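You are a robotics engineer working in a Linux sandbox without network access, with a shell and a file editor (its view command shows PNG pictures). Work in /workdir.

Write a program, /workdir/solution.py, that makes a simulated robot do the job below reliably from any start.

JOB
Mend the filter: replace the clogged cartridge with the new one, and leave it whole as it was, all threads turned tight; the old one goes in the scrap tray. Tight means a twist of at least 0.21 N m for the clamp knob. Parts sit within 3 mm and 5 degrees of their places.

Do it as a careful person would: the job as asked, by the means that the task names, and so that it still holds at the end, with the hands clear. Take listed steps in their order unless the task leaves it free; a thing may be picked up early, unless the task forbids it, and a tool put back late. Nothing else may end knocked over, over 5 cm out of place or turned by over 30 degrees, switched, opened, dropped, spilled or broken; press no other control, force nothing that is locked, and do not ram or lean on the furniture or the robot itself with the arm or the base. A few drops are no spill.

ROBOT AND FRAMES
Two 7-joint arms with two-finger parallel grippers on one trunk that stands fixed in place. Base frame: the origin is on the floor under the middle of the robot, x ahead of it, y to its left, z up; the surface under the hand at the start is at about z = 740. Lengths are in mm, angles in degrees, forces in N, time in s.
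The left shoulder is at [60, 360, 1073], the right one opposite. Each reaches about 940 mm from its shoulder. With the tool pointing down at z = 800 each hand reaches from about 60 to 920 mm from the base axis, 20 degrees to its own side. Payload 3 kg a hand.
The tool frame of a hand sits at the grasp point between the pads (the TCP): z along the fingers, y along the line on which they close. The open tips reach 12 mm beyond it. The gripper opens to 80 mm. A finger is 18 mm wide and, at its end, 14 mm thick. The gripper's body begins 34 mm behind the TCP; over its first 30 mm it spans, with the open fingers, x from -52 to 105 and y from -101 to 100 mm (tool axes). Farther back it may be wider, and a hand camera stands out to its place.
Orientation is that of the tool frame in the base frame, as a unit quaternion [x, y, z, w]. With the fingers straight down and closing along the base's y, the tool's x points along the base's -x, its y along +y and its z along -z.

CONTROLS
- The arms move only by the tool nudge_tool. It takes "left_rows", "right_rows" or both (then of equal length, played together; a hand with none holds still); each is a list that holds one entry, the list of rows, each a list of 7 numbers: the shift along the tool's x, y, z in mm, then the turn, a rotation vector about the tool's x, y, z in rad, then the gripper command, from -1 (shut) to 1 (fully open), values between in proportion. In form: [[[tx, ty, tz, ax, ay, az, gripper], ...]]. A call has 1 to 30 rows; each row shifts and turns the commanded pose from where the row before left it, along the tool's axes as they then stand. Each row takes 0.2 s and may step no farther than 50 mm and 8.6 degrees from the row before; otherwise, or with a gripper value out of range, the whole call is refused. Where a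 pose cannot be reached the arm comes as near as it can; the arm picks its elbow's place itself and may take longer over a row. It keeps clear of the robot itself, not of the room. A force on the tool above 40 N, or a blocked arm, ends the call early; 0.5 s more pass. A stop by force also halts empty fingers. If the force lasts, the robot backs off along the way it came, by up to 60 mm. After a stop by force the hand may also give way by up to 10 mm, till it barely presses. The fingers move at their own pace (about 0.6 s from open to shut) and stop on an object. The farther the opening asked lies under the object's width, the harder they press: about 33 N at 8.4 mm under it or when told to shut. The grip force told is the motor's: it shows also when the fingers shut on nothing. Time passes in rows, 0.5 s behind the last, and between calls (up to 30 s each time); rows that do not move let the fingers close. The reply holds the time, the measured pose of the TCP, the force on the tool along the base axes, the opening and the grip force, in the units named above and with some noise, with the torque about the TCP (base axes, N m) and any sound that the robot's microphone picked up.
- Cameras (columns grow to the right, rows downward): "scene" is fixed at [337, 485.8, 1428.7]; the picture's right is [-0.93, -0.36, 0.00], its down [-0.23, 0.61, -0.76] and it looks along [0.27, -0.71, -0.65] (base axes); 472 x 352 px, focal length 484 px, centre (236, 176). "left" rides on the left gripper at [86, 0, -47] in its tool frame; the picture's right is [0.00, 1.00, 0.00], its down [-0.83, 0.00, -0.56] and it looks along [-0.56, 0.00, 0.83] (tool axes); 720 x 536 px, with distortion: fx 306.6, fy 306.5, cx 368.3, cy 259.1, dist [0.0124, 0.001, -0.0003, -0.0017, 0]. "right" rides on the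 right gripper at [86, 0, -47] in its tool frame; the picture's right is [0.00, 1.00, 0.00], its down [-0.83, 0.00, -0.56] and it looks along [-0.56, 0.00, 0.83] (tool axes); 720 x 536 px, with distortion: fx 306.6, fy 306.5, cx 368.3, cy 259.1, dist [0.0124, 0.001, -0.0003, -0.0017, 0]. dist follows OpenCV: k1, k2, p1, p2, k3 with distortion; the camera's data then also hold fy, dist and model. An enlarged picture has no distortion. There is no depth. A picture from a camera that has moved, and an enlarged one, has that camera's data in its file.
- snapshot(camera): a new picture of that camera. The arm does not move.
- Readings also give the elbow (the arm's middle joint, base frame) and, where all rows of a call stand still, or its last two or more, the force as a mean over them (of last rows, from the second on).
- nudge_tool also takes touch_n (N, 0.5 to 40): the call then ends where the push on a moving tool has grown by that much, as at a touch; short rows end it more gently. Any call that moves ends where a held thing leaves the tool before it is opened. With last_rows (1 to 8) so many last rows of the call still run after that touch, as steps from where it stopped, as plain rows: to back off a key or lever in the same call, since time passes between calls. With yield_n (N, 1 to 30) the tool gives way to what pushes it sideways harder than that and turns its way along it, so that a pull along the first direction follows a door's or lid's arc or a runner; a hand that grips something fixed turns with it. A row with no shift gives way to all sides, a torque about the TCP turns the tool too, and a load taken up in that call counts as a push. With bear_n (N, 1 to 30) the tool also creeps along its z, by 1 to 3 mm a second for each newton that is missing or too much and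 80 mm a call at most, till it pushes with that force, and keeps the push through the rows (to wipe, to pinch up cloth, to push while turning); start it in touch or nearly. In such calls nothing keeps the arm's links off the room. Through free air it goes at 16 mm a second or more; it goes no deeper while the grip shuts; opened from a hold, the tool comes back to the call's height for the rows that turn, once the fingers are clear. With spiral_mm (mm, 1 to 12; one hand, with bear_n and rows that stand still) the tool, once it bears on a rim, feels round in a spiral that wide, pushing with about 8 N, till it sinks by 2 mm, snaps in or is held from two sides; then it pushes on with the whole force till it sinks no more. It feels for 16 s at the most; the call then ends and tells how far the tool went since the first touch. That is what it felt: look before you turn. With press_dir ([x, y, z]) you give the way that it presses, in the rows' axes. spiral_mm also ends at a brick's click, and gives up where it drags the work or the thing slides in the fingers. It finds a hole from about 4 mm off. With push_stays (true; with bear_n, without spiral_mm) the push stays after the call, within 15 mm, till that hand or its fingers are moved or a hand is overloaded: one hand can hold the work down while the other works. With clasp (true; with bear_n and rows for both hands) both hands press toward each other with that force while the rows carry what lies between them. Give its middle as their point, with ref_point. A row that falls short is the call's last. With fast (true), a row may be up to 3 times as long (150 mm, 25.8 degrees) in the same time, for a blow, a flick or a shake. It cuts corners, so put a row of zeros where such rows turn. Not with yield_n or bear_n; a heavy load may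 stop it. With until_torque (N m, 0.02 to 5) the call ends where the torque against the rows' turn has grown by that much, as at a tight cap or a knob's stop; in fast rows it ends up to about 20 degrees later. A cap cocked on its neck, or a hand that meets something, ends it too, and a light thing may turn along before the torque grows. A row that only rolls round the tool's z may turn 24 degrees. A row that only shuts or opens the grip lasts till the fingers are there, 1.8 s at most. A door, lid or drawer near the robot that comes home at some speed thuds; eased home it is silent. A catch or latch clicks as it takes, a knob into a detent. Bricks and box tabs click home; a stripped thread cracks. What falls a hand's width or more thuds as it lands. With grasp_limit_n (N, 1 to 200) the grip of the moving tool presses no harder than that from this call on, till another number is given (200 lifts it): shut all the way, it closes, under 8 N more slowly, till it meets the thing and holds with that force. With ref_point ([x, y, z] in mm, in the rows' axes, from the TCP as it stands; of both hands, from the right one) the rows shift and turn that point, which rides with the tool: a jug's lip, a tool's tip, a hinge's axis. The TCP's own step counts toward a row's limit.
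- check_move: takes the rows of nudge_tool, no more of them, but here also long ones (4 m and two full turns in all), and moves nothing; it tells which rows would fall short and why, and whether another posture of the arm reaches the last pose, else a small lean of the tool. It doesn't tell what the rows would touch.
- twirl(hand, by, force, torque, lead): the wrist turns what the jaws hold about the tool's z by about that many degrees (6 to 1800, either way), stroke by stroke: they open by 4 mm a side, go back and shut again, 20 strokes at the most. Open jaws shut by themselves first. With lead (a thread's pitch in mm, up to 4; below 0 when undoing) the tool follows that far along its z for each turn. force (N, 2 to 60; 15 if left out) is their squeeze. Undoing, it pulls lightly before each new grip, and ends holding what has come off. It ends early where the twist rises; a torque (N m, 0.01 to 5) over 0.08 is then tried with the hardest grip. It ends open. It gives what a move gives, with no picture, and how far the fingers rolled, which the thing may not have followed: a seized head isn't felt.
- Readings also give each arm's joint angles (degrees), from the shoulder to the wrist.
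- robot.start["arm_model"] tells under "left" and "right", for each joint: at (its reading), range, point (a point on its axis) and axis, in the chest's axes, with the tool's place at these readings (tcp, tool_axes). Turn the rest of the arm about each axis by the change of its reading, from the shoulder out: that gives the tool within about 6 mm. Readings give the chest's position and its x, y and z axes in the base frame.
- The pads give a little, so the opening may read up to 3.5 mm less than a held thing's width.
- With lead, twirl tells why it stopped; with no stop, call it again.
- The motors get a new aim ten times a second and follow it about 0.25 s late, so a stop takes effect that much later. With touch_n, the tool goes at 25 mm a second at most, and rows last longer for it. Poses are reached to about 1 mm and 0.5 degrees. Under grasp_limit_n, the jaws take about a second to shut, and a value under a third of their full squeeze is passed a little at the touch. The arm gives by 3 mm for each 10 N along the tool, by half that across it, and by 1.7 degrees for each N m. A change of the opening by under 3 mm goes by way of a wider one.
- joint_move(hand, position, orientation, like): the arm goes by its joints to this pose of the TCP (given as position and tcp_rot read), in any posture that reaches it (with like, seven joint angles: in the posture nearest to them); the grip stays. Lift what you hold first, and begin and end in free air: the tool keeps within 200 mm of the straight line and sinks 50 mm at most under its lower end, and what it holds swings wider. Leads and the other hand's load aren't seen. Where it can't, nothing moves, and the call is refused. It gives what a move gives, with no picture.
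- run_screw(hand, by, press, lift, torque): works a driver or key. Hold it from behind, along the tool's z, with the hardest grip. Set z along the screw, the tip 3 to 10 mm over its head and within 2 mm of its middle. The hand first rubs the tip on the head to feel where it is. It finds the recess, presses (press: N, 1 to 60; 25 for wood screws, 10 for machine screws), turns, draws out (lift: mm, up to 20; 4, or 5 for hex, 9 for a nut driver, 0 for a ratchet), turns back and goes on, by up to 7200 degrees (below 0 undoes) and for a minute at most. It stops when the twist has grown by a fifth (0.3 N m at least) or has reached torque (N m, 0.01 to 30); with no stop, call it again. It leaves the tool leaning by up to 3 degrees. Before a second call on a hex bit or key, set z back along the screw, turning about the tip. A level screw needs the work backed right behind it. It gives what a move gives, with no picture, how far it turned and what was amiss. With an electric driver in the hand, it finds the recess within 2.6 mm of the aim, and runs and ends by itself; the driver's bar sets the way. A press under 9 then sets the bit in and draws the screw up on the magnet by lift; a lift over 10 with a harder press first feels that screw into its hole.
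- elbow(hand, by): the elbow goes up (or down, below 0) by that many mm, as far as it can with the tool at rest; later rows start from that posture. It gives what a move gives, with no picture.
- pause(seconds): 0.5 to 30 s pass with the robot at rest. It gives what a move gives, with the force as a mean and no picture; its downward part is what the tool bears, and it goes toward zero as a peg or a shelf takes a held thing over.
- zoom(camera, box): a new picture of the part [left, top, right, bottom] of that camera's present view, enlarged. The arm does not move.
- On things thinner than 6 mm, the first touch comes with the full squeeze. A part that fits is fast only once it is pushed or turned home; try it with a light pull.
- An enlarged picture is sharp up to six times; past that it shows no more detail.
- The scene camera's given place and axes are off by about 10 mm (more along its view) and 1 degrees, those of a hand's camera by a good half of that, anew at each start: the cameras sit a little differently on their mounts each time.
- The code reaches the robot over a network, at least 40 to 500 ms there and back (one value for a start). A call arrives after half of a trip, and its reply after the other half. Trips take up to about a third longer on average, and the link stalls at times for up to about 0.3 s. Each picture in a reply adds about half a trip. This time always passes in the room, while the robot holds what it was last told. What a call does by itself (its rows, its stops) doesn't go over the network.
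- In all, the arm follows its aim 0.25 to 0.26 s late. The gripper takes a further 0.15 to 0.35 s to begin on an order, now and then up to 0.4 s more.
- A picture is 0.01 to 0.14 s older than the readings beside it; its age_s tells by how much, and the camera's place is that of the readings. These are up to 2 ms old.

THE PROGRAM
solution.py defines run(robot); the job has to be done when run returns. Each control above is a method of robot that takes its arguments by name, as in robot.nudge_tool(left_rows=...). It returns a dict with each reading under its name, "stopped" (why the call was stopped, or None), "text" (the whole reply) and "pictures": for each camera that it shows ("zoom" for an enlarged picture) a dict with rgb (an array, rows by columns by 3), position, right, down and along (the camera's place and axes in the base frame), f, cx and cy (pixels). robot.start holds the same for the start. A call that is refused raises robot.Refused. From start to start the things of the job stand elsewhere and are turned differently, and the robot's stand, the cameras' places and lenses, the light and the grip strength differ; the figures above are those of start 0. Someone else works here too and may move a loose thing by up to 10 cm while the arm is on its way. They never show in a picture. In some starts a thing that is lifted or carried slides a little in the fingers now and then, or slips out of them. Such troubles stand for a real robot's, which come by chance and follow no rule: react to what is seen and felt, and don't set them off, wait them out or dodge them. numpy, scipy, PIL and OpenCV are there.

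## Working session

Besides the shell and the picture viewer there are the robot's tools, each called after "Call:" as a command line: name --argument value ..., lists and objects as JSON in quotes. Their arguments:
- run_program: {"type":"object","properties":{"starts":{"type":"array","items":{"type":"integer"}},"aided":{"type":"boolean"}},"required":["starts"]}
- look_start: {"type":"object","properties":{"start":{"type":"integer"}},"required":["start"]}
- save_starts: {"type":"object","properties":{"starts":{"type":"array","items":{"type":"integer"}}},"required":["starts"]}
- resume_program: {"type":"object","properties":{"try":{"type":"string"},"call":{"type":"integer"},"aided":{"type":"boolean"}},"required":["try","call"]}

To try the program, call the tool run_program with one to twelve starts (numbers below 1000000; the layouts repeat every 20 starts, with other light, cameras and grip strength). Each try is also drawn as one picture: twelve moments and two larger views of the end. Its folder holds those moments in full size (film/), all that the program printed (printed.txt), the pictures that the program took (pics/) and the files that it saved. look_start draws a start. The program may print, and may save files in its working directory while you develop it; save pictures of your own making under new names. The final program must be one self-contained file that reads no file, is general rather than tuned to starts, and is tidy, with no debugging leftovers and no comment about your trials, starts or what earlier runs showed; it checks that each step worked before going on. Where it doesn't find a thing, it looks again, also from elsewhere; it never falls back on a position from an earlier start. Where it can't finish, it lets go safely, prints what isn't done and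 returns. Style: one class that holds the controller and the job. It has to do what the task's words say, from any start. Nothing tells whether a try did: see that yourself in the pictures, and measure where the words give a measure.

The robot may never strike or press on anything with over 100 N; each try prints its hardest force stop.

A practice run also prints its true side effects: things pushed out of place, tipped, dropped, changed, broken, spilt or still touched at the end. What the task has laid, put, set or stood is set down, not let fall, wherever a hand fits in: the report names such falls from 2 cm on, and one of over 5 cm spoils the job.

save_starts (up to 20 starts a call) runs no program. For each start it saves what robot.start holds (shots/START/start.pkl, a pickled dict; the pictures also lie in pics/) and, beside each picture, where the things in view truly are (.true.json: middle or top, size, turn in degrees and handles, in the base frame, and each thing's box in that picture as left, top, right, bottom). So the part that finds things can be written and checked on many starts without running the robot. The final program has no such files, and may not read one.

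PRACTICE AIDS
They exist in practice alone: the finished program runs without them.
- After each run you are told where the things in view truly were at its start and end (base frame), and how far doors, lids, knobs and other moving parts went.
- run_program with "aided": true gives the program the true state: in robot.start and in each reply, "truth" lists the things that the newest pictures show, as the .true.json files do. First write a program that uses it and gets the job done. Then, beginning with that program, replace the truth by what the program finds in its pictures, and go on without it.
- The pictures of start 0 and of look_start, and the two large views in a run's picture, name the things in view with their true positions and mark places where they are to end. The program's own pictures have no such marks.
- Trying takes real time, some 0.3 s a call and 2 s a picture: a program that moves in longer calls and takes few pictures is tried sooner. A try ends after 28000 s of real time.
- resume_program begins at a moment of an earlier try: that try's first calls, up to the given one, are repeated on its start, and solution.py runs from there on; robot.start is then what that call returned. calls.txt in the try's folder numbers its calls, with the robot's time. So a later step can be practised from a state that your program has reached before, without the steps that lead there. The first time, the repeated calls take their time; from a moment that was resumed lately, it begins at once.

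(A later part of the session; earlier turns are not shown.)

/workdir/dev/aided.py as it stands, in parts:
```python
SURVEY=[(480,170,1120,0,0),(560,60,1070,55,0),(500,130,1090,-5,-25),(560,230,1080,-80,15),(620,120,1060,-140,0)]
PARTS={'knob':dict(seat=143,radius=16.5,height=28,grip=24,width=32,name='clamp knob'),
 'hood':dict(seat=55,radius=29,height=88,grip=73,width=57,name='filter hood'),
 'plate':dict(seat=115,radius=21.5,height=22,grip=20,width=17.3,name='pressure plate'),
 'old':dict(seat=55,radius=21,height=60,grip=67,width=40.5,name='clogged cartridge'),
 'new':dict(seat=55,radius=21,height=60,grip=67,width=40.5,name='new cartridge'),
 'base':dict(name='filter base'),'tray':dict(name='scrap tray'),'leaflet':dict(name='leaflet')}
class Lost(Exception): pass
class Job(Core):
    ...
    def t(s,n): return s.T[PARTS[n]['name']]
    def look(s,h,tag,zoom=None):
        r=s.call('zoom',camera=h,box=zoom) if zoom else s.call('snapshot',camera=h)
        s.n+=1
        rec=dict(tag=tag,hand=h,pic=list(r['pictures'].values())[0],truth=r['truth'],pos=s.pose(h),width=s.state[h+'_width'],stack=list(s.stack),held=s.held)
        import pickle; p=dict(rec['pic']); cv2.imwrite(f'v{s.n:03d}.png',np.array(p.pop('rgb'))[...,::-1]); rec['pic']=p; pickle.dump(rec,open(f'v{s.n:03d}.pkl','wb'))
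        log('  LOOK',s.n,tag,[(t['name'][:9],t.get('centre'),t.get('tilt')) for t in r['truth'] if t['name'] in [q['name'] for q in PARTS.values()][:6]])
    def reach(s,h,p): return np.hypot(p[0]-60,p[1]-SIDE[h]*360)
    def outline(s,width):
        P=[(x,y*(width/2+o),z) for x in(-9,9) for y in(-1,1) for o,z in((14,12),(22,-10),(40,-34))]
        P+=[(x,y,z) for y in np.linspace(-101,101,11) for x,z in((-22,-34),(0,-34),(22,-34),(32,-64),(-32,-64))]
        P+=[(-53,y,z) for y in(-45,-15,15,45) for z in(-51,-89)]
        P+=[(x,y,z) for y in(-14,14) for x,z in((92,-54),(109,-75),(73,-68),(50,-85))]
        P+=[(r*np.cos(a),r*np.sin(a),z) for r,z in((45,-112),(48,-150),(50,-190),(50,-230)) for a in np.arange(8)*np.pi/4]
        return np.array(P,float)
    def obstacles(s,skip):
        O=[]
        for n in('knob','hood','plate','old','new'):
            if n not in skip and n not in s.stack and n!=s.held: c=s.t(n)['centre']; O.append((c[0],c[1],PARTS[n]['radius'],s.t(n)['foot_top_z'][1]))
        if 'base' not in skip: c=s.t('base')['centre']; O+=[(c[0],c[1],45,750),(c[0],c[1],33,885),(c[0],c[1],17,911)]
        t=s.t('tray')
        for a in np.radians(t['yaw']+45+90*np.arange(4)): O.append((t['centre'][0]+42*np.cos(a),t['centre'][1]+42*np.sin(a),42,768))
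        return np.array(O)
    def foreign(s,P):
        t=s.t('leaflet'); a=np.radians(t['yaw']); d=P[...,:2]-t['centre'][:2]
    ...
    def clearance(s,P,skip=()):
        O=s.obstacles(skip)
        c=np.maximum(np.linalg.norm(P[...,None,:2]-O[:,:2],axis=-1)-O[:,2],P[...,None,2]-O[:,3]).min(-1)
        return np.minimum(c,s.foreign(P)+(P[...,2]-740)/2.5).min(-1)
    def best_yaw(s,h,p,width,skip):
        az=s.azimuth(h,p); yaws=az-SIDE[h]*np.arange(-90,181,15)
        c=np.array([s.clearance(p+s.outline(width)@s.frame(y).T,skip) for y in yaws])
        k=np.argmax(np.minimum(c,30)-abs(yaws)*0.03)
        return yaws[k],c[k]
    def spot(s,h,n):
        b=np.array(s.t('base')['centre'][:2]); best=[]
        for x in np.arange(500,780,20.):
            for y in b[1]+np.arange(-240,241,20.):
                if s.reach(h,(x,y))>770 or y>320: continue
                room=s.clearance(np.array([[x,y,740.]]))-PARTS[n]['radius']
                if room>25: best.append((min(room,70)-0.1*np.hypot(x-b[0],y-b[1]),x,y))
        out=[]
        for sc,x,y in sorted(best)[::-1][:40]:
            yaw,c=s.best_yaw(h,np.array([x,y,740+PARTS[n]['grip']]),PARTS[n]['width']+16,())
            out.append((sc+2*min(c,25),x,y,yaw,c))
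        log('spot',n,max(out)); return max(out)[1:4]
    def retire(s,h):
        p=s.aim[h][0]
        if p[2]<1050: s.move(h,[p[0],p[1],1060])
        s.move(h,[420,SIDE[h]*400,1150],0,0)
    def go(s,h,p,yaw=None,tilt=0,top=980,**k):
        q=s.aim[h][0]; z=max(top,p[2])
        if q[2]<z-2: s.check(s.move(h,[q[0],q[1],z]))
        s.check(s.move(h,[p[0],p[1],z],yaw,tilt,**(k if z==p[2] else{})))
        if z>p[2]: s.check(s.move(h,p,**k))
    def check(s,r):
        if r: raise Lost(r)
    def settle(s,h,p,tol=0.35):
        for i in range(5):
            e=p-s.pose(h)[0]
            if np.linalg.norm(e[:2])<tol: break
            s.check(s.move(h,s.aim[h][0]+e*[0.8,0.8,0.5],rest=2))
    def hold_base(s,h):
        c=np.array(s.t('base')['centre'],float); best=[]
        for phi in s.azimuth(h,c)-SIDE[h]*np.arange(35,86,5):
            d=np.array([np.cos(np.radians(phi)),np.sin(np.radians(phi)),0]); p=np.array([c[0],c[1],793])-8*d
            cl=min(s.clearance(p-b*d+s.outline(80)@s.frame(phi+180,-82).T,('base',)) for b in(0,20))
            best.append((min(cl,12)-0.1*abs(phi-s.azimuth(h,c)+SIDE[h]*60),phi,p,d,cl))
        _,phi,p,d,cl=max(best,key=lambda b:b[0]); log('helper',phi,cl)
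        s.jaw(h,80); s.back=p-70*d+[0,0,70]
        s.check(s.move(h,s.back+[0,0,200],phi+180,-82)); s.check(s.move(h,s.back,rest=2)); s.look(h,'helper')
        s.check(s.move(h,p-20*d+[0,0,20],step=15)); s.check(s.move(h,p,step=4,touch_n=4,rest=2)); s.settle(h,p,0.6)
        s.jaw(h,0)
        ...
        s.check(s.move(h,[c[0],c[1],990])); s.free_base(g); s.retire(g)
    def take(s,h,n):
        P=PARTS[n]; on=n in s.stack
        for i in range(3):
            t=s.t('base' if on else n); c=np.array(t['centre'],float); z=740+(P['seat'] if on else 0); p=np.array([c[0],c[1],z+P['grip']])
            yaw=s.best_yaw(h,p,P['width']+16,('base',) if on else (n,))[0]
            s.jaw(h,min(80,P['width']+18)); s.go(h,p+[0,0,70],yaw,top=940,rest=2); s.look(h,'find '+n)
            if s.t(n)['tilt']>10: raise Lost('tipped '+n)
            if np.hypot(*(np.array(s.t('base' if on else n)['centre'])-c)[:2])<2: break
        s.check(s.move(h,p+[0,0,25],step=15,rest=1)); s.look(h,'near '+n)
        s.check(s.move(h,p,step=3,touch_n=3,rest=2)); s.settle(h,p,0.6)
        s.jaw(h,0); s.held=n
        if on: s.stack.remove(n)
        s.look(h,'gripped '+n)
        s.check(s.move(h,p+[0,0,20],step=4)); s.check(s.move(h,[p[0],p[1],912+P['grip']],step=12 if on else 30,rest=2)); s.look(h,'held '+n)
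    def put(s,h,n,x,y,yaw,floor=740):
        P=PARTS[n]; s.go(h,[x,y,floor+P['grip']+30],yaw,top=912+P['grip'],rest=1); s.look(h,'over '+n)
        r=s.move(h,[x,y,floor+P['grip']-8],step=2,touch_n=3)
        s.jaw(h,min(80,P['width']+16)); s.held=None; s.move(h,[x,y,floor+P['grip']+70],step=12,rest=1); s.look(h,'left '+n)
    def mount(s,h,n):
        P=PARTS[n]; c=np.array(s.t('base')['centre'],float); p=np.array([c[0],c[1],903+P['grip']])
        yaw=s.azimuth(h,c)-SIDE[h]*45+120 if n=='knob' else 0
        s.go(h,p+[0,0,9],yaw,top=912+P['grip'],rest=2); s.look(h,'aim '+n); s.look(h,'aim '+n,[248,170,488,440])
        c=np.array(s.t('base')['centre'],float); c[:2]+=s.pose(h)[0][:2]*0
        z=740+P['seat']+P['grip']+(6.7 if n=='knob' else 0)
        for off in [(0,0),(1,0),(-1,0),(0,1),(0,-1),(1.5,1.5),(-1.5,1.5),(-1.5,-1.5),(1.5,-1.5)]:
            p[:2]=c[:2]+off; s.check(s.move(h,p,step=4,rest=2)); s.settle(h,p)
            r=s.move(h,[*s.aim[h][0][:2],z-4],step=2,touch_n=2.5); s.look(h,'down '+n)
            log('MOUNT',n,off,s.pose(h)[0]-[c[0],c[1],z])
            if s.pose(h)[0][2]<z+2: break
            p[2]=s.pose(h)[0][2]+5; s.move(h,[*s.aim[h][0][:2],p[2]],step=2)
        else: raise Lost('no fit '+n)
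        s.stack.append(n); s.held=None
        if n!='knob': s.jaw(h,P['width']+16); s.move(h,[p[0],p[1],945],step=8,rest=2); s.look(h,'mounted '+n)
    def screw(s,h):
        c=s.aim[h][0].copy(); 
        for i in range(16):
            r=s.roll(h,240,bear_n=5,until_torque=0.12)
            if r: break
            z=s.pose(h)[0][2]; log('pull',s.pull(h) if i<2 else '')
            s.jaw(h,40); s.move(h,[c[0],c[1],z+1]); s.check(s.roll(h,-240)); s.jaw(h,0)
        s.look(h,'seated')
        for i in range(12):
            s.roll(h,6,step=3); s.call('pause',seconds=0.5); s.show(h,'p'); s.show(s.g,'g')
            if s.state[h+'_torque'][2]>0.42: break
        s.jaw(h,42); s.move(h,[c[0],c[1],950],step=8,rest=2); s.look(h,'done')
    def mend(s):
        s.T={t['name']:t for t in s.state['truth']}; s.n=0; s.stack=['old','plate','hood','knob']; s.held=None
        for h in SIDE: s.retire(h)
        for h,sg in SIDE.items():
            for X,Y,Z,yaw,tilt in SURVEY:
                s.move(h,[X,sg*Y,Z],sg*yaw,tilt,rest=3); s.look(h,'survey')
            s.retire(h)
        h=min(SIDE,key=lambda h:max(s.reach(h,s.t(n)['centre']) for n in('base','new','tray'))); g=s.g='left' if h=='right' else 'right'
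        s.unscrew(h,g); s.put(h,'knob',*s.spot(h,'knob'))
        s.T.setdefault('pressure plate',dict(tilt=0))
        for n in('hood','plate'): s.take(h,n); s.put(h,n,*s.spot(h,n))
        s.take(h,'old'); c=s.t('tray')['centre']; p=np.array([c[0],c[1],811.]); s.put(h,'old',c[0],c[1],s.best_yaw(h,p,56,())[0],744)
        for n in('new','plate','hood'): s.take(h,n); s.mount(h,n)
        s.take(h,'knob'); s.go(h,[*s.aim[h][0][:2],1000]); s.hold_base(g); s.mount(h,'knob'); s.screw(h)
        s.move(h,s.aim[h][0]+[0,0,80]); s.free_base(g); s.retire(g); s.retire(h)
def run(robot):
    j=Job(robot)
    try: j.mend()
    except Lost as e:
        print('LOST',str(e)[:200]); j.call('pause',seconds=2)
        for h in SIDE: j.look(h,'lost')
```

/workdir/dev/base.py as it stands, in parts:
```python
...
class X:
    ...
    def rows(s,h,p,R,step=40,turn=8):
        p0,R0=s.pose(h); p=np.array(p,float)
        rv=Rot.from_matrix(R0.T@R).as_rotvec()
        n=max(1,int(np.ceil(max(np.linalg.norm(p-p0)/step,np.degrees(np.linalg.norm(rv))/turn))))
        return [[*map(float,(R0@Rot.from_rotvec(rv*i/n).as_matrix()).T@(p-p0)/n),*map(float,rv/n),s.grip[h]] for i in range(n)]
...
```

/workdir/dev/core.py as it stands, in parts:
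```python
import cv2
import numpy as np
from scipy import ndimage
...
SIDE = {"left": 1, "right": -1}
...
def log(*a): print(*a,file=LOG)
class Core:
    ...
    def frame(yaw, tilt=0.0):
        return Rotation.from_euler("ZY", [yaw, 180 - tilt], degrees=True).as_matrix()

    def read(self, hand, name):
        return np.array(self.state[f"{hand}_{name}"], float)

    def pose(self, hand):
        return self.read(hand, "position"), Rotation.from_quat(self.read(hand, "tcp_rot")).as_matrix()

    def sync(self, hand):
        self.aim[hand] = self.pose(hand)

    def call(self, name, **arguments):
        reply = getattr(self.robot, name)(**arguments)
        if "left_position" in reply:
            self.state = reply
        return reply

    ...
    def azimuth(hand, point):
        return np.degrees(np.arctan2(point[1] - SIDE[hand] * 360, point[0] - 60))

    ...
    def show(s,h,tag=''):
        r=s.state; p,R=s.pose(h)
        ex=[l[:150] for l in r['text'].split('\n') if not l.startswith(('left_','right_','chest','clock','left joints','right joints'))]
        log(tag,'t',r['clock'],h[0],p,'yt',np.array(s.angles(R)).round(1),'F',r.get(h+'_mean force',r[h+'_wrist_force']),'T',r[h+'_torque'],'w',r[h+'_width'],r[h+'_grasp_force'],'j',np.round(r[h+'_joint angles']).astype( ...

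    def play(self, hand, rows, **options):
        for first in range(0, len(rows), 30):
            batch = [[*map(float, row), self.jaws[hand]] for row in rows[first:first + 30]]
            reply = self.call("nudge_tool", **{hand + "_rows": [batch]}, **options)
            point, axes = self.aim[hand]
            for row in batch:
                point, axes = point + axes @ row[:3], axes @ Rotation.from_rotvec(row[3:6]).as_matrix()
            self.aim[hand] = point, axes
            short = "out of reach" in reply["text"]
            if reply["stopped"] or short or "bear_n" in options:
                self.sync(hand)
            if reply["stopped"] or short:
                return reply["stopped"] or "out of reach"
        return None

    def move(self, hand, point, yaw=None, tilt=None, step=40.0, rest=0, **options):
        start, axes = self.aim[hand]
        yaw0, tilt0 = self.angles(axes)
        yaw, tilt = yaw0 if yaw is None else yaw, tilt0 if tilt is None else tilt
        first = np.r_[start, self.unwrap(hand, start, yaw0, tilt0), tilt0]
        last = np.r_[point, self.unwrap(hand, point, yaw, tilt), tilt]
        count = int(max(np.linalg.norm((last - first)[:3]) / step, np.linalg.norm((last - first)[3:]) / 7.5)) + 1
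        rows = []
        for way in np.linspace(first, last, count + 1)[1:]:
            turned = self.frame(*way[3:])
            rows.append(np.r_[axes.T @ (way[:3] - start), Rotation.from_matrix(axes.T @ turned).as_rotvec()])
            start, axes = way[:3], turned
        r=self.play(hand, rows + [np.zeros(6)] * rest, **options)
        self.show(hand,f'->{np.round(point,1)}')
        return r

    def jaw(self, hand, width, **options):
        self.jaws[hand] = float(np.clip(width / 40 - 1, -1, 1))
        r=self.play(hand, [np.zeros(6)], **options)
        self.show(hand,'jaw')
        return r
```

View /workdir/runs/014_start1/film.png

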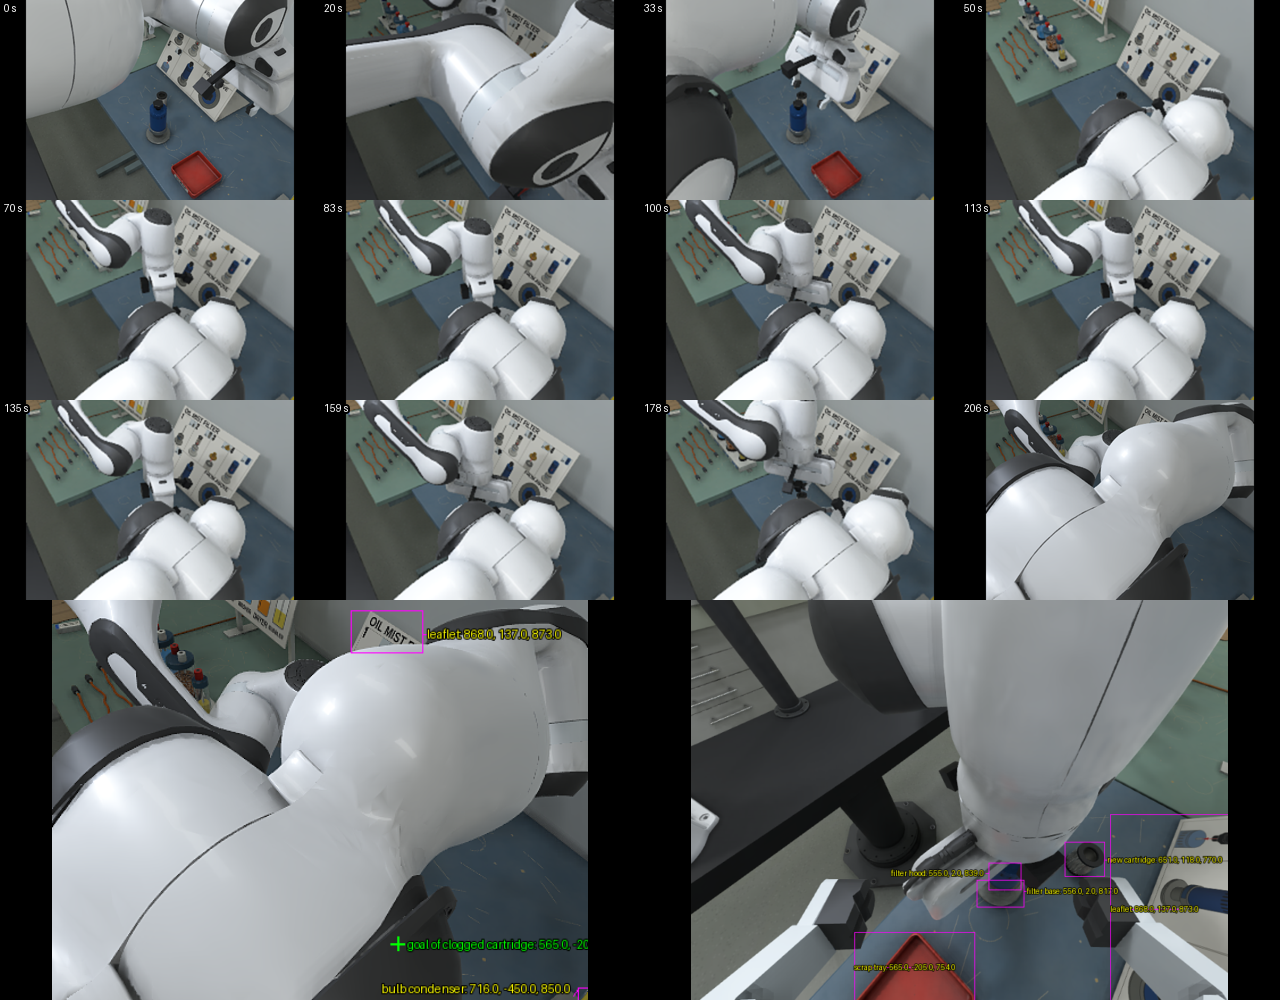

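```bash
cd /workdir; python3 - <<'E'
s=open('dev/core.py').read()
s=s.replace("log(tag,'t',r['clock'],h[0]","log(tag,'t',r['clock'],'W',int(time.time()-T0),h[0]").replace("import cv2\n","import cv2,time\nT0=time.time()\n")
s=s.replace("""            batch = [[*map(float, row), self.jaws[hand]] for row in rows[first:first + 30]]
""","""            batch = []
            for row in rows[first:first + 30]:
                if len(row)>6: self.jaws[hand]=float(np.clip(row[6]/40-1,-1,1))
                batch.append([*map(float, row[:6]), self.jaws[hand]])
""")
s=s.replace("""        start, axes = self.aim[hand]
        yaw0""","""        if np.linalg.norm(self.aim[hand][0]-self.pose(hand)[0])>7: log('RESYNC'); self.sync(hand)
        start, axes = self.aim[hand]
        yaw0""")
s=s.replace("'left joints','right joints'))]","'left joints','right joints','stops so far'))]").replace("l[:150]","l[:110]")
open('dev/core.py','w').write(s)
s=open('dev/aided.py').read()
a=s.index("    def hold_base"); b=s.index("    def take(")
s=s[:a]+'''    def plan_helper(s):
        c=np.array(s.t('base')['centre'],float); best=[]
        for h in SIDE:
            w='left' if h=='right' else 'right'
            if s.reach(w,c)>770: continue
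            for off in np.arange(35,91,5):
                phi=s.azimuth(h,c)-SIDE[h]*off
                d=np.array([np.cos(np.radians(phi)),np.sin(np.radians(phi)),0]); p=np.array([c[0],c[1],795])-8*d
                cl=min(s.clearance(p-b*d+[0,0,b]+s.outline(80)@s.frame(phi+180,-82).T,('base',)) for b in(0,20))
                best.append((min(cl,15)-0.1*abs(off-60),h,w,phi,p,d,cl))
        _,h,w,phi,p,d,cl=max(best,key=lambda b:b[0]); log('helper',h,phi,cl)
        return h,w,phi,p,d
    def hold_base(s):
        h,w,phi,p,d=s.plan_helper(); s.g=h; s.retire(w); s.retire(h)
        s.back=p-50*d+[0,0,70]; s.jaws[h]=1
        s.check(s.move(h,s.back+[0,0,200],phi+180,-82)); s.check(s.move(h,s.back,rest=2)); s.look(h,'helper')
        s.check(s.move(h,p-20*d+[0,0,20],step=15)); s.check(s.move(h,p,step=4,touch_n=4,rest=2)); s.settle(h,p,0.6)
        s.jaw(h,0); s.helper=[(*(p-k*d+l*np.array([-d[1],d[0],0]))[:2],r,t) for k,l,r,t in((70,-70,50,835),(70,70,50,835),(70,0,40,915),(200,0,75,990))]
        return w
    def free_base(s):
        h=s.g; s.retire('left' if h=='right' else 'right')
        s.jaw(h,80); s.move(h,s.back,step=10); s.move(h,s.back+[0,0,200]); s.retire(h); s.helper=[]
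    def rolls(s,deg,dz=0,step=24):
        n=int(np.ceil(abs(deg)/step)); return [np.r_[0,0,dz/n,0,0,np.radians(deg/n)*0.9999]]*n
    def roll(s,h,deg,dz=0,step=24,**k):
        r=s.play(h,s.rolls(deg,dz,step),**k); s.show(h,f'roll{deg}'); return r
    def pull(s,h):
        r=s.move(h,s.aim[h][0]+[0,0,5],step=1,touch_n=3,rest=2); return bool(r)
    def unscrew(s):
        h=s.hold_base()
        c=np.array(s.t('knob')['centre'],float); az=s.azimuth(h,c); y0=az-SIDE[h]*45-120
        s.jaws[h]=0; s.go(h,[c[0],c[1],945],0,top=1000,rest=2); s.look(h,'knob on'); s.move(h,[c[0],c[1],935],y0,rest=2); s.look(h,'knob on')
        z=907.; Z=np.zeros(6)
        s.check(s.move(h,[c[0],c[1],z],step=3,touch_n=3,rest=2)); s.settle(h,np.array([c[0],c[1],z]))
        for i in range(16):
            s.check(s.play(h,([np.r_[Z,40]]+s.rolls(240) if i else [])+[np.r_[Z,0]]+s.rolls(-240,-0.667))); s.show(h,'stroke'); z+=0.667
            if i>=8:
                if not s.pull(h): break
                s.move(h,[c[0],c[1],z])
        s.strokes=i+1
        s.stack.remove('knob'); s.held='knob'; s.look(h,'knob off')
        s.check(s.move(h,[c[0],c[1],940],step=5,rest=2)); s.look(h,'held')
        s.put(h,'knob',*s.spot(h,'knob')); s.free_base(); return h
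'''+s[b:]
s=s.replace("        return np.array(O)\n","        return np.array(O+s.helper)\n")
s=s.replace("""        p=s.aim[h][0]
        if p[2]<1050""","""        p=s.aim[h][0]
        if np.linalg.norm(p-[420,SIDE[h]*400,1150])<10: return
        if p[2]<1050""")
a=s.index("    def screw"); b=s.index("        s.look(h,'seated')")
s=s[:a]+'''    def screw(s,h):
        c=s.aim[h][0].copy(); Z=np.zeros(6); z=s.pose(h)[0][2]
        for i in range(16):
            if i<2:
                r=s.roll(h,240,bear_n=5,until_torque=0.12); s.look(h,'start'); log('pull',s.pull(h)); z-=0.667; s.move(h,[c[0],c[1],z])
            else: r=s.roll(h,240,0.667,step=24 if i<s.strokes-2 else 10,until_torque=0.12)
            if r: break
            s.check(s.play(h,[np.r_[Z,40]]+s.rolls(-240)+[np.r_[Z,0]]))
'''+s[b:]
a=s.index("        h=min(SIDE,key"); b=s.index("def run(")
s=s[:a]+'''        h=s.unscrew()
        s.T.setdefault('pressure plate',dict(tilt=0))
        def hand(h,*ns):
            if max(s.reach(h,s.t(n)['centre']) for n in ns)<780: return h
            s.retire(h); return 'left' if h=='right' else 'right'
        for n in('hood','plate'): s.take(h,n); s.put(h,n,*s.spot(h,n))
        h=hand(h,'base','tray'); s.take(h,'old'); c=s.t('tray')['centre']; p=np.array([c[0],c[1],811.]); s.put(h,'old',c[0],c[1],s.best_yaw(h,p,56,())[0],744)
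        for n in('new','plate','hood'): h=hand(h,'base',n); s.take(h,n); s.mount(h,n)
        h=s.hold_base(); s.take(h,'knob'); s.mount(h,'knob'); s.screw(h)
        s.free_base()
'''+s[b:]
s=s.replace("s.held=None\n        for h in SIDE: s.retire","s.held=None; s.helper=[]\n        for h in SIDE: s.retire")
s=s.replace("P['width']+16,('base',) if on else (n,))[0]","P['width']+16,('base',) if on else (n,))[0]; log('yaw',yaw)")
s=s.replace("s.look(h,'gripped '+n)\n","s.show(h,'gripped')\n")
open('dev/aided.py','w').write(s)
E
cat dev/core.py dev/aided.py > solution.py; python3 -c "import ast;ast.parse(open('solution.py').read())"
```

```text
(no output)
```

Call:
run_program --starts '[12,13]' --aided true

```text
start 12: the program ran to its end; ended at 399 s after 239 calls; force stops 0; side effects: none; picture: runs/015_start12/film.png
truly, at the start (base frame, mm): filter base middle [537.0, 73.0, 817.0], turned -38.0 degrees; new cartridge middle [639.0, 130.0, 770.0], turned -91.0 degrees; filter hood middle [537.0, 73.0, 839.0], turned -38.0 degrees; clamp knob middle [537.0, 73.0, 897.0], turned -38.0 degrees; scrap top [515.0, -105.0, 744.0], turned -90.0 degrees; yellow thermometer middle [580.0, -350.0, 861.0], turned -90.0 degrees; dropping funnel middle [502.0, -350.0, 846.0], turned -90.0 degrees; bulb condenser middle [666.0, -350.0, 850.0], turned -90.0 degrees; scrap tray middle [515.0, -105.0, 754.0], turned -90.0 degrees; glassware holder middle [580.0, -350.0, 782.0], turned -90.0 degrees; leaflet middle [805.0, 111.0, 873.0], turned -89.0 degrees
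truly, at the end (base frame, mm): filter base middle [537.0, 73.0, 817.0], turned -39.0 degrees; new cartridge middle [538.0, 73.0, 825.0], turned 49.0 degrees; pressure plate middle [651.0, -251.0, 751.0], turned -31.0 degrees; filter hood middle [500.0, 212.0, 784.0], turned -73.0 degrees; clamp knob middle [640.0, -27.0, 754.0], turned 120.0 degrees; clogged cartridge middle [515.0, -106.0, 774.0], turned -37.0 degrees; scrap top [515.0, -105.0, 744.0], turned -90.0 degrees; scrap tray middle [515.0, -105.0, 754.0], turned -90.0 degrees; leaflet middle [805.0, 111.0, 873.0], turned -89.0 degrees; yellow thermometer middle [580.0, -350.0, 861.0], turned -90.0 degrees; dropping funnel middle [502.0, -350.0, 846.0], turned -90.0 degrees; bulb condenser middle [666.0, -350.0, 850.0], turned -90.0 degrees
LOST no fit plate

start 13: the program ran to its end; ended at 355 s after 171 calls; force stops 0; side effects: none; picture: runs/015_start13/film.png
truly, at the start (base frame, mm): filter base middle [554.0, -66.0, 817.0], turned -143.0 degrees; new cartridge middle [590.0, 99.0, 770.0], turned 171.0 degrees; filter hood middle [554.0, -66.0, 839.0], turned -143.0 degrees; clamp knob middle [554.0, -66.0, 897.0], turned -143.0 degrees; scrap top [515.0, -205.0, 744.0], turned -90.0 degrees; yellow thermometer middle [580.0, -450.0, 861.0], turned -90.0 degrees; dropping funnel middle [502.0, -450.0, 846.0], turned -90.0 degrees; bulb condenser middle [666.0, -450.0, 850.0], turned -90.0 degrees; leaflet middle [744.0, -35.0, 873.0], turned -94.0 degrees; scrap tray middle [515.0, -205.0, 754.0], turned -90.0 degrees; glassware holder middle [580.0, -450.0, 782.0], turned -90.0 degrees
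truly, at the end (base frame, mm): filter base middle [553.0, -67.0, 817.0], turned -139.0 degrees; new cartridge middle [553.0, -67.0, 825.0], turned 175.0 degrees; pressure plate middle [509.0, 29.0, 751.0], turned -70.0 degrees; filter hood middle [501.0, 174.0, 784.0], turned -134.0 degrees; clamp knob middle [639.0, -307.0, 754.0], turned -174.0 degrees; clogged cartridge middle [515.0, -206.0, 774.0], turned -105.0 degrees; scrap top [515.0, -205.0, 744.0], turned -90.0 degrees; leaflet middle [744.0, -35.0, 873.0], turned -94.0 degrees; scrap tray middle [515.0, -205.0, 754.0], turned -90.0 degrees; hose plug middle [305.0, 515.0, 747.0], turned -180.0 degrees; hose plug middle [350.0, 550.0, 747.0], turned -180.0 degrees; dropping funnel middle [502.0, -450.0, 846.0], turned -90.0 degrees; yellow thermometer middle [580.0, -450.0, 861.0], turned -90.0 degrees
LOST stopped in row 8 (right hand): the held thing left the tool; the commanded pose is now the measured one
```

```bash
cd /workdir; short(){ sed -E "s/ j \[[^]]*\]//; s/np.float64//g; s/\('(filter ba|scrap)[^)]*\), //g; s/\.0\b//g; s/  +/ /g" | cut -c1-230; }; grep -E 'helper|spot|MOUNT' runs/015_start12/log.txt | grep -v LOOK | short; sed -n '/aim new/,$p' runs/015_start12/log.txt | short | grep -v '^ LOOK' | head -42; echo; grep -E 'helper|spot|MOUNT' runs/015_start13/log.txt | grep -v LOOK| short;  tail -12 runs/015_start13/log.txt | short; grep -E 'stroke' runs/015_start13/log.txt | short | sed -n '1p;5p;$p'
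```

```text
helper left -66.03436127700434 13.609222656042299
spot knob ((83.98711121730884), (640), (-27), (-0.13823207466247212), (31.369239072399367))
spot hood ((105.51932322023588), (500), (213), (-37.52023709093401), (42.423474777607595))
spot plate ((66.95874557850775), (660), (-167), (2.8312524638832564), (26))
MOUNT new (0, 0) [ 0.6 -0.3 -0.2]
MOUNT plate (0, 0) [-0.1 -0.3 32.4]
MOUNT plate (1, 0) [ 1.1 -0.5 32.4]
MOUNT plate (-1, 0) [-1.7 0.3 32.1]
MOUNT plate (0, 1) [-0.1 0.3 32.2]
MOUNT plate (0, -1) [ 0.2 -1.1 32.3]
MOUNT plate (1.5, 1.5) [ 2.5 0.8 32.3]
MOUNT plate (-1.5, 1.5) [-2. 2.1 32.2]
MOUNT plate (-1.5, -1.5) [-2.3 -2.2 32.2]
MOUNT plate (1.5, -1.5) [ 0.6 -1.1 32.3]
->[537. 73. 970.] t 279 W 520 r [536.3 74.4 969.5] yt [0.2 0. ] F [-0.06, 0.06, -0.44] T [0, -0.01, -0.02] w 39.9 42.9 
->[537.6 71.9 970.2] t 280.2 W 521 r [537.2 74. 969.4] yt [0.2 0. ] F [-0.26, -0.07, -0.63] T [0.01, 0.02, 0] w 39.9 42.9 
->[537.4 71.1 970.6] t 281.4 W 521 r [537.1 72.5 970.2] yt [0.2 0. ] F [-0.16, 0.18, -0.33] T [-0.01, -0.01, 0.03] w 39.9 43 
->[537.3 71.5 970.4] t 282.6 W 522 r [536.6 73. 970.2] yt [0.2 0. ] F [0.56, -0.21, -0.75] T [0, 0.01, -0.01] w 39.9 42.8 
->[537.6 71.5 970.4] t 283.8 W 523 r [536.6 73. 970.2] yt [0.2 0. ] F [-0.46, -0.19, -0.29] T [0, -0.01, 0] w 39.9 43.4 
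->[538. 71.5 970.2] t 285 W 523 r [537.3 72.4 970.2] yt [0.2 0. ] F [0.14, 0.23, -0.17] T [0, 0, 0] w 39.9 43 
->[538. 71.5 858. ] t 297.4 W 531 r [537.6 72.7 861.8] yt [0.2 0.3] F [0.2, -1, -0.4] T [-0.04, 0.01, 0.04] w 39.9 42.6 ['stopped in row 26 (right hand): the force on the tool changed by as much as was asked; the commanded pose no
MOUNT new (0, 0) [ 0.6 -0.3 -0.2]
jaw t 298.8 W 533 r [537.6 72.7 861.8] yt [0.2 0.3] F [0.22, -0.15, 0.08] T [-0.02, -0.02, 0.01] w 57 0.2 
->[537. 73. 945.] t 302 W 534 r [537.8 72.8 945.8] yt [0.2 0.3] F [-0.11, 0.13, -0.14] T [-0.03, -0.01, -0.01] w 57 0.1 
yaw 2.8312524638832564
jaw t 303.3 W 536 r [537.8 72.9 945.8] yt [0.2 0.3] F [0.14, -0.13, -0.05] T [-0.02, 0.02, 0.01] w 34.7 0 
->[ 660. -167. 940.] t 305.3 W 537 r [ 660.7 -167.5 942.1] yt [ 2.9 -0.1] F [-0.6, 0.2, 0] T [-0.02, 0, 0.03] w 34.7 0 
->[ 660. -167. 830.] t 306.9 W 538 r [ 659.4 -167.2 832.6] yt [2.9 0. ] F [0.17, 0.02, -0.62] T [0.01, -0.02, 0.01] w 34.7 0 
->[ 660. -167. 785.] t 308.7 W 540 r [ 659.1 -167.4 786.1] yt [ 2.9 -0.1] F [-0.5, -0.8, -0.5] T [0.01, 0, -0.03] w 34.7 0.2 
->[ 660. -167. 760.] t 311.7 W 543 r [ 660.4 -167.3 761.1] yt [ 2.9 -0.1] F [-0.29, -0.02, -0.13] T [-0.06, 0.01, -0.01] w 34.7 0 
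jaw t 312.9 W 543 r [ 660.4 -167.3 761.1] yt [2.9 0. ] F [0.04, 0.08, -0.12] T [0.01, 0.01, 0] w 0 32.9 
gripped t 312.9 W 543 r [ 660.4 -167.3 761.1] yt [2.9 0. ] F [0.04, 0.08, -0.12] T [0.01, 0.01, 0] w 0 32.9 
->[ 660. -167. 780.] t 314.7 W 544 r [ 660.1 -167.8 781.1] yt [2.9 0. ] F [-0.5, 0.4, 0.4] T [0.01, -0.03, 0] w 0 33.3 
->[ 660. -167. 932.] t 316.9 W 545 r [ 660.6 -166.8 932.1] yt [2.9 0. ] F [-0.25, -0.29, 0.41] T [0.01, -0.02, -0.01] w 0 33.5 
->[537. 73. 932.] t 319.5 W 548 r [537.9 72.4 932.6] yt [ 0.2 -0.3] F [-0.08, 0.62, -0.04] T [0.01, 0.02, 0] w 0 33.1 
->[537. 73. 923.] t 321.4 W 551 r [537.4 72.4 923. ] yt [ 0.2 -0.3] F [-0.13, 0.58, -0.12] T [0.01, 0, 0] w 0 32.9 
->[536.7 73.5 923. ] t 322.6 W 552 r [537.4 72.4 923.1] yt [ 0.2 -0.3] F [-0.09, 0.02, 0.18] T [0.01, 0.04, -0.03] w 0 32.8 
->[536.4 74. 923. ] t 323.8 W 553 r [537.6 74. 923.2] yt [ 0.2 -0.3] F [-0.34, -0.15, -0.03] T [0.02, 0.01, -0.02] w 0 32.8 
->[535.9 73.2 922.8] t 325 W 554 r [536.5 73.2 923.3] yt [ 0.2 -0.3] F [-0.38, -0.08, 0.08] T [-0.01, -0.02, 0] w 0 32.7 
->[536.3 73. 922.7] t 326.2 W 555 r [536.5 73.2 923.2] yt [ 0.2 -0.3] F [0.18, -0.25, 0.06] T [-0.02, 0.03, 0.01] w 0 32.9 
->[536.7 72.8 922.6] t 327.4 W 555 r [537.5 72.5 923.2] yt [ 0.2 -0.3] F [0, -0.2, -0.23] T [0.04, 0, -0.01] w 0 32.5 
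->[536.7 72.8 871. ] t 330.1 W 557 r [536.9 72.7 907.4] yt [ 0.2 -0.3] F [-0.1, 0.1, 0.3] T [-0.01, 0.02, 0.01] w 0 32.6 ['stopped in row 10 (right hand): the force on the tool changed by as much as was asked; the commanded pose n
MOUNT plate (0, 0) [-0.1 -0.3 32.4]
->[536.9 72.7 912.4] t 331.4 W 560 r [537.5 72.3 912.9] yt [ 0.2 -0.3] F [-0.9, -0.3, 0] T [0.01, 0.02, -0.03] w 0 33.2 
->[538. 73. 912.4] t 332.6 W 562 r [539.1 72.6 912.9] yt [ 0.2 -0.3] F [0.16, 0.41, 0.11] T [0, -0.01, -0.02] w 0 33.2 
->[537.1 73.3 912.2] t 333.8 W 563 r [538.3 73.1 913.1] yt [ 0.2 -0.3] F [-0.09, -0.21, -0.49] T [-0.03, 0, -0.02] w 0 33.2 
->[537.1 73.3 871. ] t 335.4 W 564 r [538.1 72.5 907.4] yt [ 0.2 -0.3] F [0.2, 0.5, 0.2] T [0.04, -0.01, 0.03] w 0 32.5 ['stopped in row 5 (right hand): the force on the tool changed by as much as was asked; the commanded pose now
MOUNT plate (1, 0) [ 1.1 -0.5 32.4]
->[538.1 72.5 912.4] t 336.7 W 567 r [537.1 73.2 912.5] yt [ 0.2 -0.3] F [0.8, 0.8, 0] T [0.01, 0.02, 0.03] w 0 33.4 
->[536. 73. 912.4] t 337.9 W 568 r [535.7 72.9 912.4] yt [ 0.2 -0.3] F [-0.03, -0.07, -0.2] T [0, 0, 0] w 0 33.7 
->[536. 73. 871.] t 339.5 W 570 r [535.3 73.3 907.1] yt [ 0.2 -0.3] F [-0.9, -0.2, -0.5] T [0.01, -0.01, -0.05] w 0 33.4 ['stopped in row 5 (right hand): the force on the tool changed by as much as was asked; the commanded pose no
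MOUNT plate (-1, 0) [-1.7 0.3 32.1]
->[535.3 73.3 912.1] t 340.8 W 572 r [535.2 73.3 912.4] yt [ 0.2 -0.3] F [-1, 0.8, 0.8] T [-0.02, 0.01, -0.03] w 0 33.5 
->[537. 74. 912.1] t 342 W 573 r [536.7 73.4 912.1] yt [ 0.2 -0.3] F [0.13, -0.17, -0.03] T [0.01, 0.03, -0.01] w 0 32.9 
->[537.2 74.5 912.1] t 343.2 W 574 r [537.3 74.3 912.1] yt [ 0.2 -0.3] F [-0.05, -0.09, -0.2] T [0.04, 0.03, 0.02] w 0 33.1 
->[537. 74.2 912.1] t 344.4 W 575 r [537.3 74.3 912.1] yt [ 0.2 -0.3] F [0.09, 0.19, 0.12] T [-0.04, -0.01, 0.01] w 0 33.5 

helper left -75.77278133467325 15.87596514400991
spot knob ((76.56387526065544), (640), (-307), (35.22114852938546), (30))
spot hood ((91.9378508983184), (500), (173), (5.4597835291956756), (47))
spot plate ((68.77757091238982), (500), (53), (73.18702261502395), (11.660824291073155))
MOUNT new (0, 0) [0.2 0.5 0. ]
 LOOK 40 find plate [('new cartr', [553, -67, 825], 0), ('pressure ', [500, 52, 751], 0), ('filter ho', [501, 174, 784], 0), ('clamp kno', [639, -307, 754], 0), ('clogged c', [515, -206, 774], 0)]
->[500. 52. 785.] t 340 W 616 r [499.3 51.7 785.4] yt [73.2 0.2] F [0, -0.3, 1.1] T [-0.01, -0.03, 0.02] w 35.6 0.1 
 LOOK 41 near plate [('new cartr', [553, -67, 825], 0), ('pressure ', [500, 52, 751], 0), ('filter ho', [501, 174, 784], 0), ('clamp kno', [639, -307, 754], 0), ('clogged c', [515, -206, 774], 0)]
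->[500. 52. 760.] t 343.3 W 620 r [499.7 52.1 759. ] yt [73.3 0.2] F [0.19, 0.11, -0.37] T [0.02, 0.02, 0] w 35.6 0 
jaw t 344.7 W 621 r [499.7 52.1 759. ] yt [73.2 0.2] F [0, 0.11, -0.12] T [0, -0.01, -0.02] w 17 37.3 
gripped t 344.7 W 621 r [499.7 52.1 759. ] yt [73.2 0.2] F [0, 0.11, -0.12] T [0, -0.01, -0.02] w 17 37.3 
->[500. 52. 780.] t 346.7 W 624 r [499.2 52.3 779.1] yt [73.2 0.2] F [0.1, -0.1, -0.8] T [0.03, -0.04, 0.01] w 17 37.1 
->[500. 52. 932.] t 349 W 628 r [499.3 50.9 931.3] yt [73.3 0.2] F [-0.32, -0.26, -0.07] T [0.01, -0.02, -0.03] w 17 37 
 LOOK 42 held plate [('new cartr', [553, -67, 825], 0), ('pressure ', [500, 51, 923], 0), ('filter ho', [501, 174, 784], 0), ('clamp kno', [639, -307, 754], 0), ('clogged c', [515, -206, 774], 0)]
->[553. -67. 932.] t 351.6 W 632 r [530.2 -18. 931.2] yt [30.9 -0. ] F [0.3, -0.2, 0.1] T [0.02, 0.01, 0.01] w 0 28.8 ['heard: thud', 'stopped in row 8 (right hand): the held thing left the tool; the commanded pose is now the meas
 LOOK 43 lost [('new cartr', [553, -67, 825], 0), ('pressure ', [509, 29, 751], 0), ('filter ho', [501, 174, 784], 0), ('clamp kno', [639, -307, 754], 0), ('clogged c', [515, -206, 774], 0)]
 LOOK 44 lost [('new cartr', [553, -67, 825], 0), ('pressure ', [509, 29, 751], 0), ('filter ho', [501, 174, 784], 0), ('clamp kno', [639, -307, 754], 0), ('clogged c', [515, -206, 774], 0)]
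stroke t 84.3 W 133 r [554.6 -66.7 908. ] yt [-164. -0.1] F [3.3, -1.9, -0.8] T [-0.12, -0.04, -0.04] w 31.5 37 
stroke t 111.2 W 237 r [554.8 -66.4 911.7] yt [-163.9 0. ] F [3.1, -1.8, -0.7] T [-0.17, -0.09, 0.04] w 31.5 36.9 
stroke t 154.2 W 375 r [552.9 -65.3 914.5] yt [-163.9 -0.2] F [0.6, -3.4, -0.2] T [-0.08, -0.04, 0.02] w 31.8 37.3 
```

```bash
cd /workdir; grep -c stroke runs/015_start1[23]/log.txt; grep -E "LOOK.*plate \[" runs/015_start12/log.txt | sed -E "s/\('(filter|scrap|new|clamp|clogg)[^)]*\),? ?//g" | head -9; python3 - <<'E'
s=open('dev/aided.py').read()
s=s.replace("""s.go(h,p+[0,0,70],yaw,top=940,rest=2); s.look(h,'find '+n)
""","""s.go(h,p+[0,0,70],yaw,top=940,rest=2); s.look(h,'find '+n)
            if PARTS[n]['name'] not in s.seen: s.search(h,n); continue
""")
s=s.replace("        s.n+=1\n","        s.n+=1; s.seen=[t['name'] for t in r['truth']]\n")
s=s.replace("    def take(s","""    def search(s,h,n):
        q=s.aim[h][0]; s.move(h,[q[0],q[1],1060])
        for X,Y,Z,yaw,tilt in SURVEY[:3]+[(560,-100,1070,-30,0)]:
            s.move(h,[X,SIDE[h]*Y,Z],SIDE[h]*yaw,tilt,rest=3); s.look(h,'search '+n)
            if PARTS[n]['name'] in s.seen: return
        raise SystemExit('gone '+n)
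    def job(s,h,n,then):
        for i in range(3):
            try: s.take(h,n); return then()
            except Lost as e:
                print('lost',n,str(e)[:90]); s.call('pause',seconds=2); s.held=None; s.look(h,'lost'); s.search(h,n)
                print('  now',s.t(n))
                if s.t(n)['tilt']>10: raise
    def take(s""")
s=s.replace("s.show(h,'gripped')\n","s.show(h,'gripped')\n        if abs(s.state[h+'_width']-P['width'])>3: raise Lost('width')\n")
s=s.replace("for n in('hood','plate'): s.take(h,n); s.put(h,n,*s.spot(h,n))","for n in('hood','plate'): s.job(h,n,lambda:s.put(h,n,*s.spot(h,n)))")
s=s.replace("s.take(h,'old'); c=s.t('tray')['centre']; p=np.array([c[0],c[1],811.]); s.put(h,'old',c[0],c[1],s.best_yaw(h,p,56,())[0],744)","c=s.t('tray')['centre']; p=np.array([c[0],c[1],811.]); s.job(h,'old',lambda:s.put(h,'old',c[0],c[1],s.best_yaw(h,p,56,())[0],744))")
s=s.replace("h=hand(h,'base',n); s.take(h,n); s.mount(h,n)","h=hand(h,'base',n); s.job(h,n,lambda:s.mount(h,n))")
s=s.replace("s.take(h,'knob'); s.mount(h,'knob'); s.screw(h)","s.job(h,'knob',lambda:s.mount(h,'knob')); s.screw(h)")
s=s.replace("if s.reach(h,(x,y))>770 or y>320: continue","if s.reach(h,(x,y))>770 or y>320 or y<-270: continue")
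s=s.replace("s.look(h,'down '+n)\n","s.look(h,'down '+n) if off==(0,0) else 0\n")
open('dev/aided.py','w').write(s)
E
cat dev/core.py dev/aided.py > solution.py; python3 -c "import ast;ast.parse(open('solution.py').read())"
```

```text
runs/015_start12/log.txt:9
runs/015_start13/log.txt:11
  LOOK 23 find plate [('pressure ', [537.0, 73.0, 866.0], 0), ]
  LOOK 24 near plate [('pressure ', [537.0, 73.0, 866.0], 0), ]
  LOOK 25 held plate [('pressure ', [538.0, 73.0, 924.0], 0), ]
  LOOK 26 over plate [('pressure ', [661.0, -168.0, 783.0], 0), ]
  LOOK 27 left plate [('pressure ', [660.0, -167.0, 751.0], 0), ]
  LOOK 40 find plate [('pressure ', [660.0, -167.0, 751.0], 0), ]
  LOOK 41 near plate [('pressure ', [651.0, -251.0, 751.0], 0), ]
  LOOK 42 held plate [('pressure ', [651.0, -251.0, 751.0], 0), ]
  LOOK 43 aim plate [('pressure ', [651.0, -251.0, 751.0], 0), ]
```

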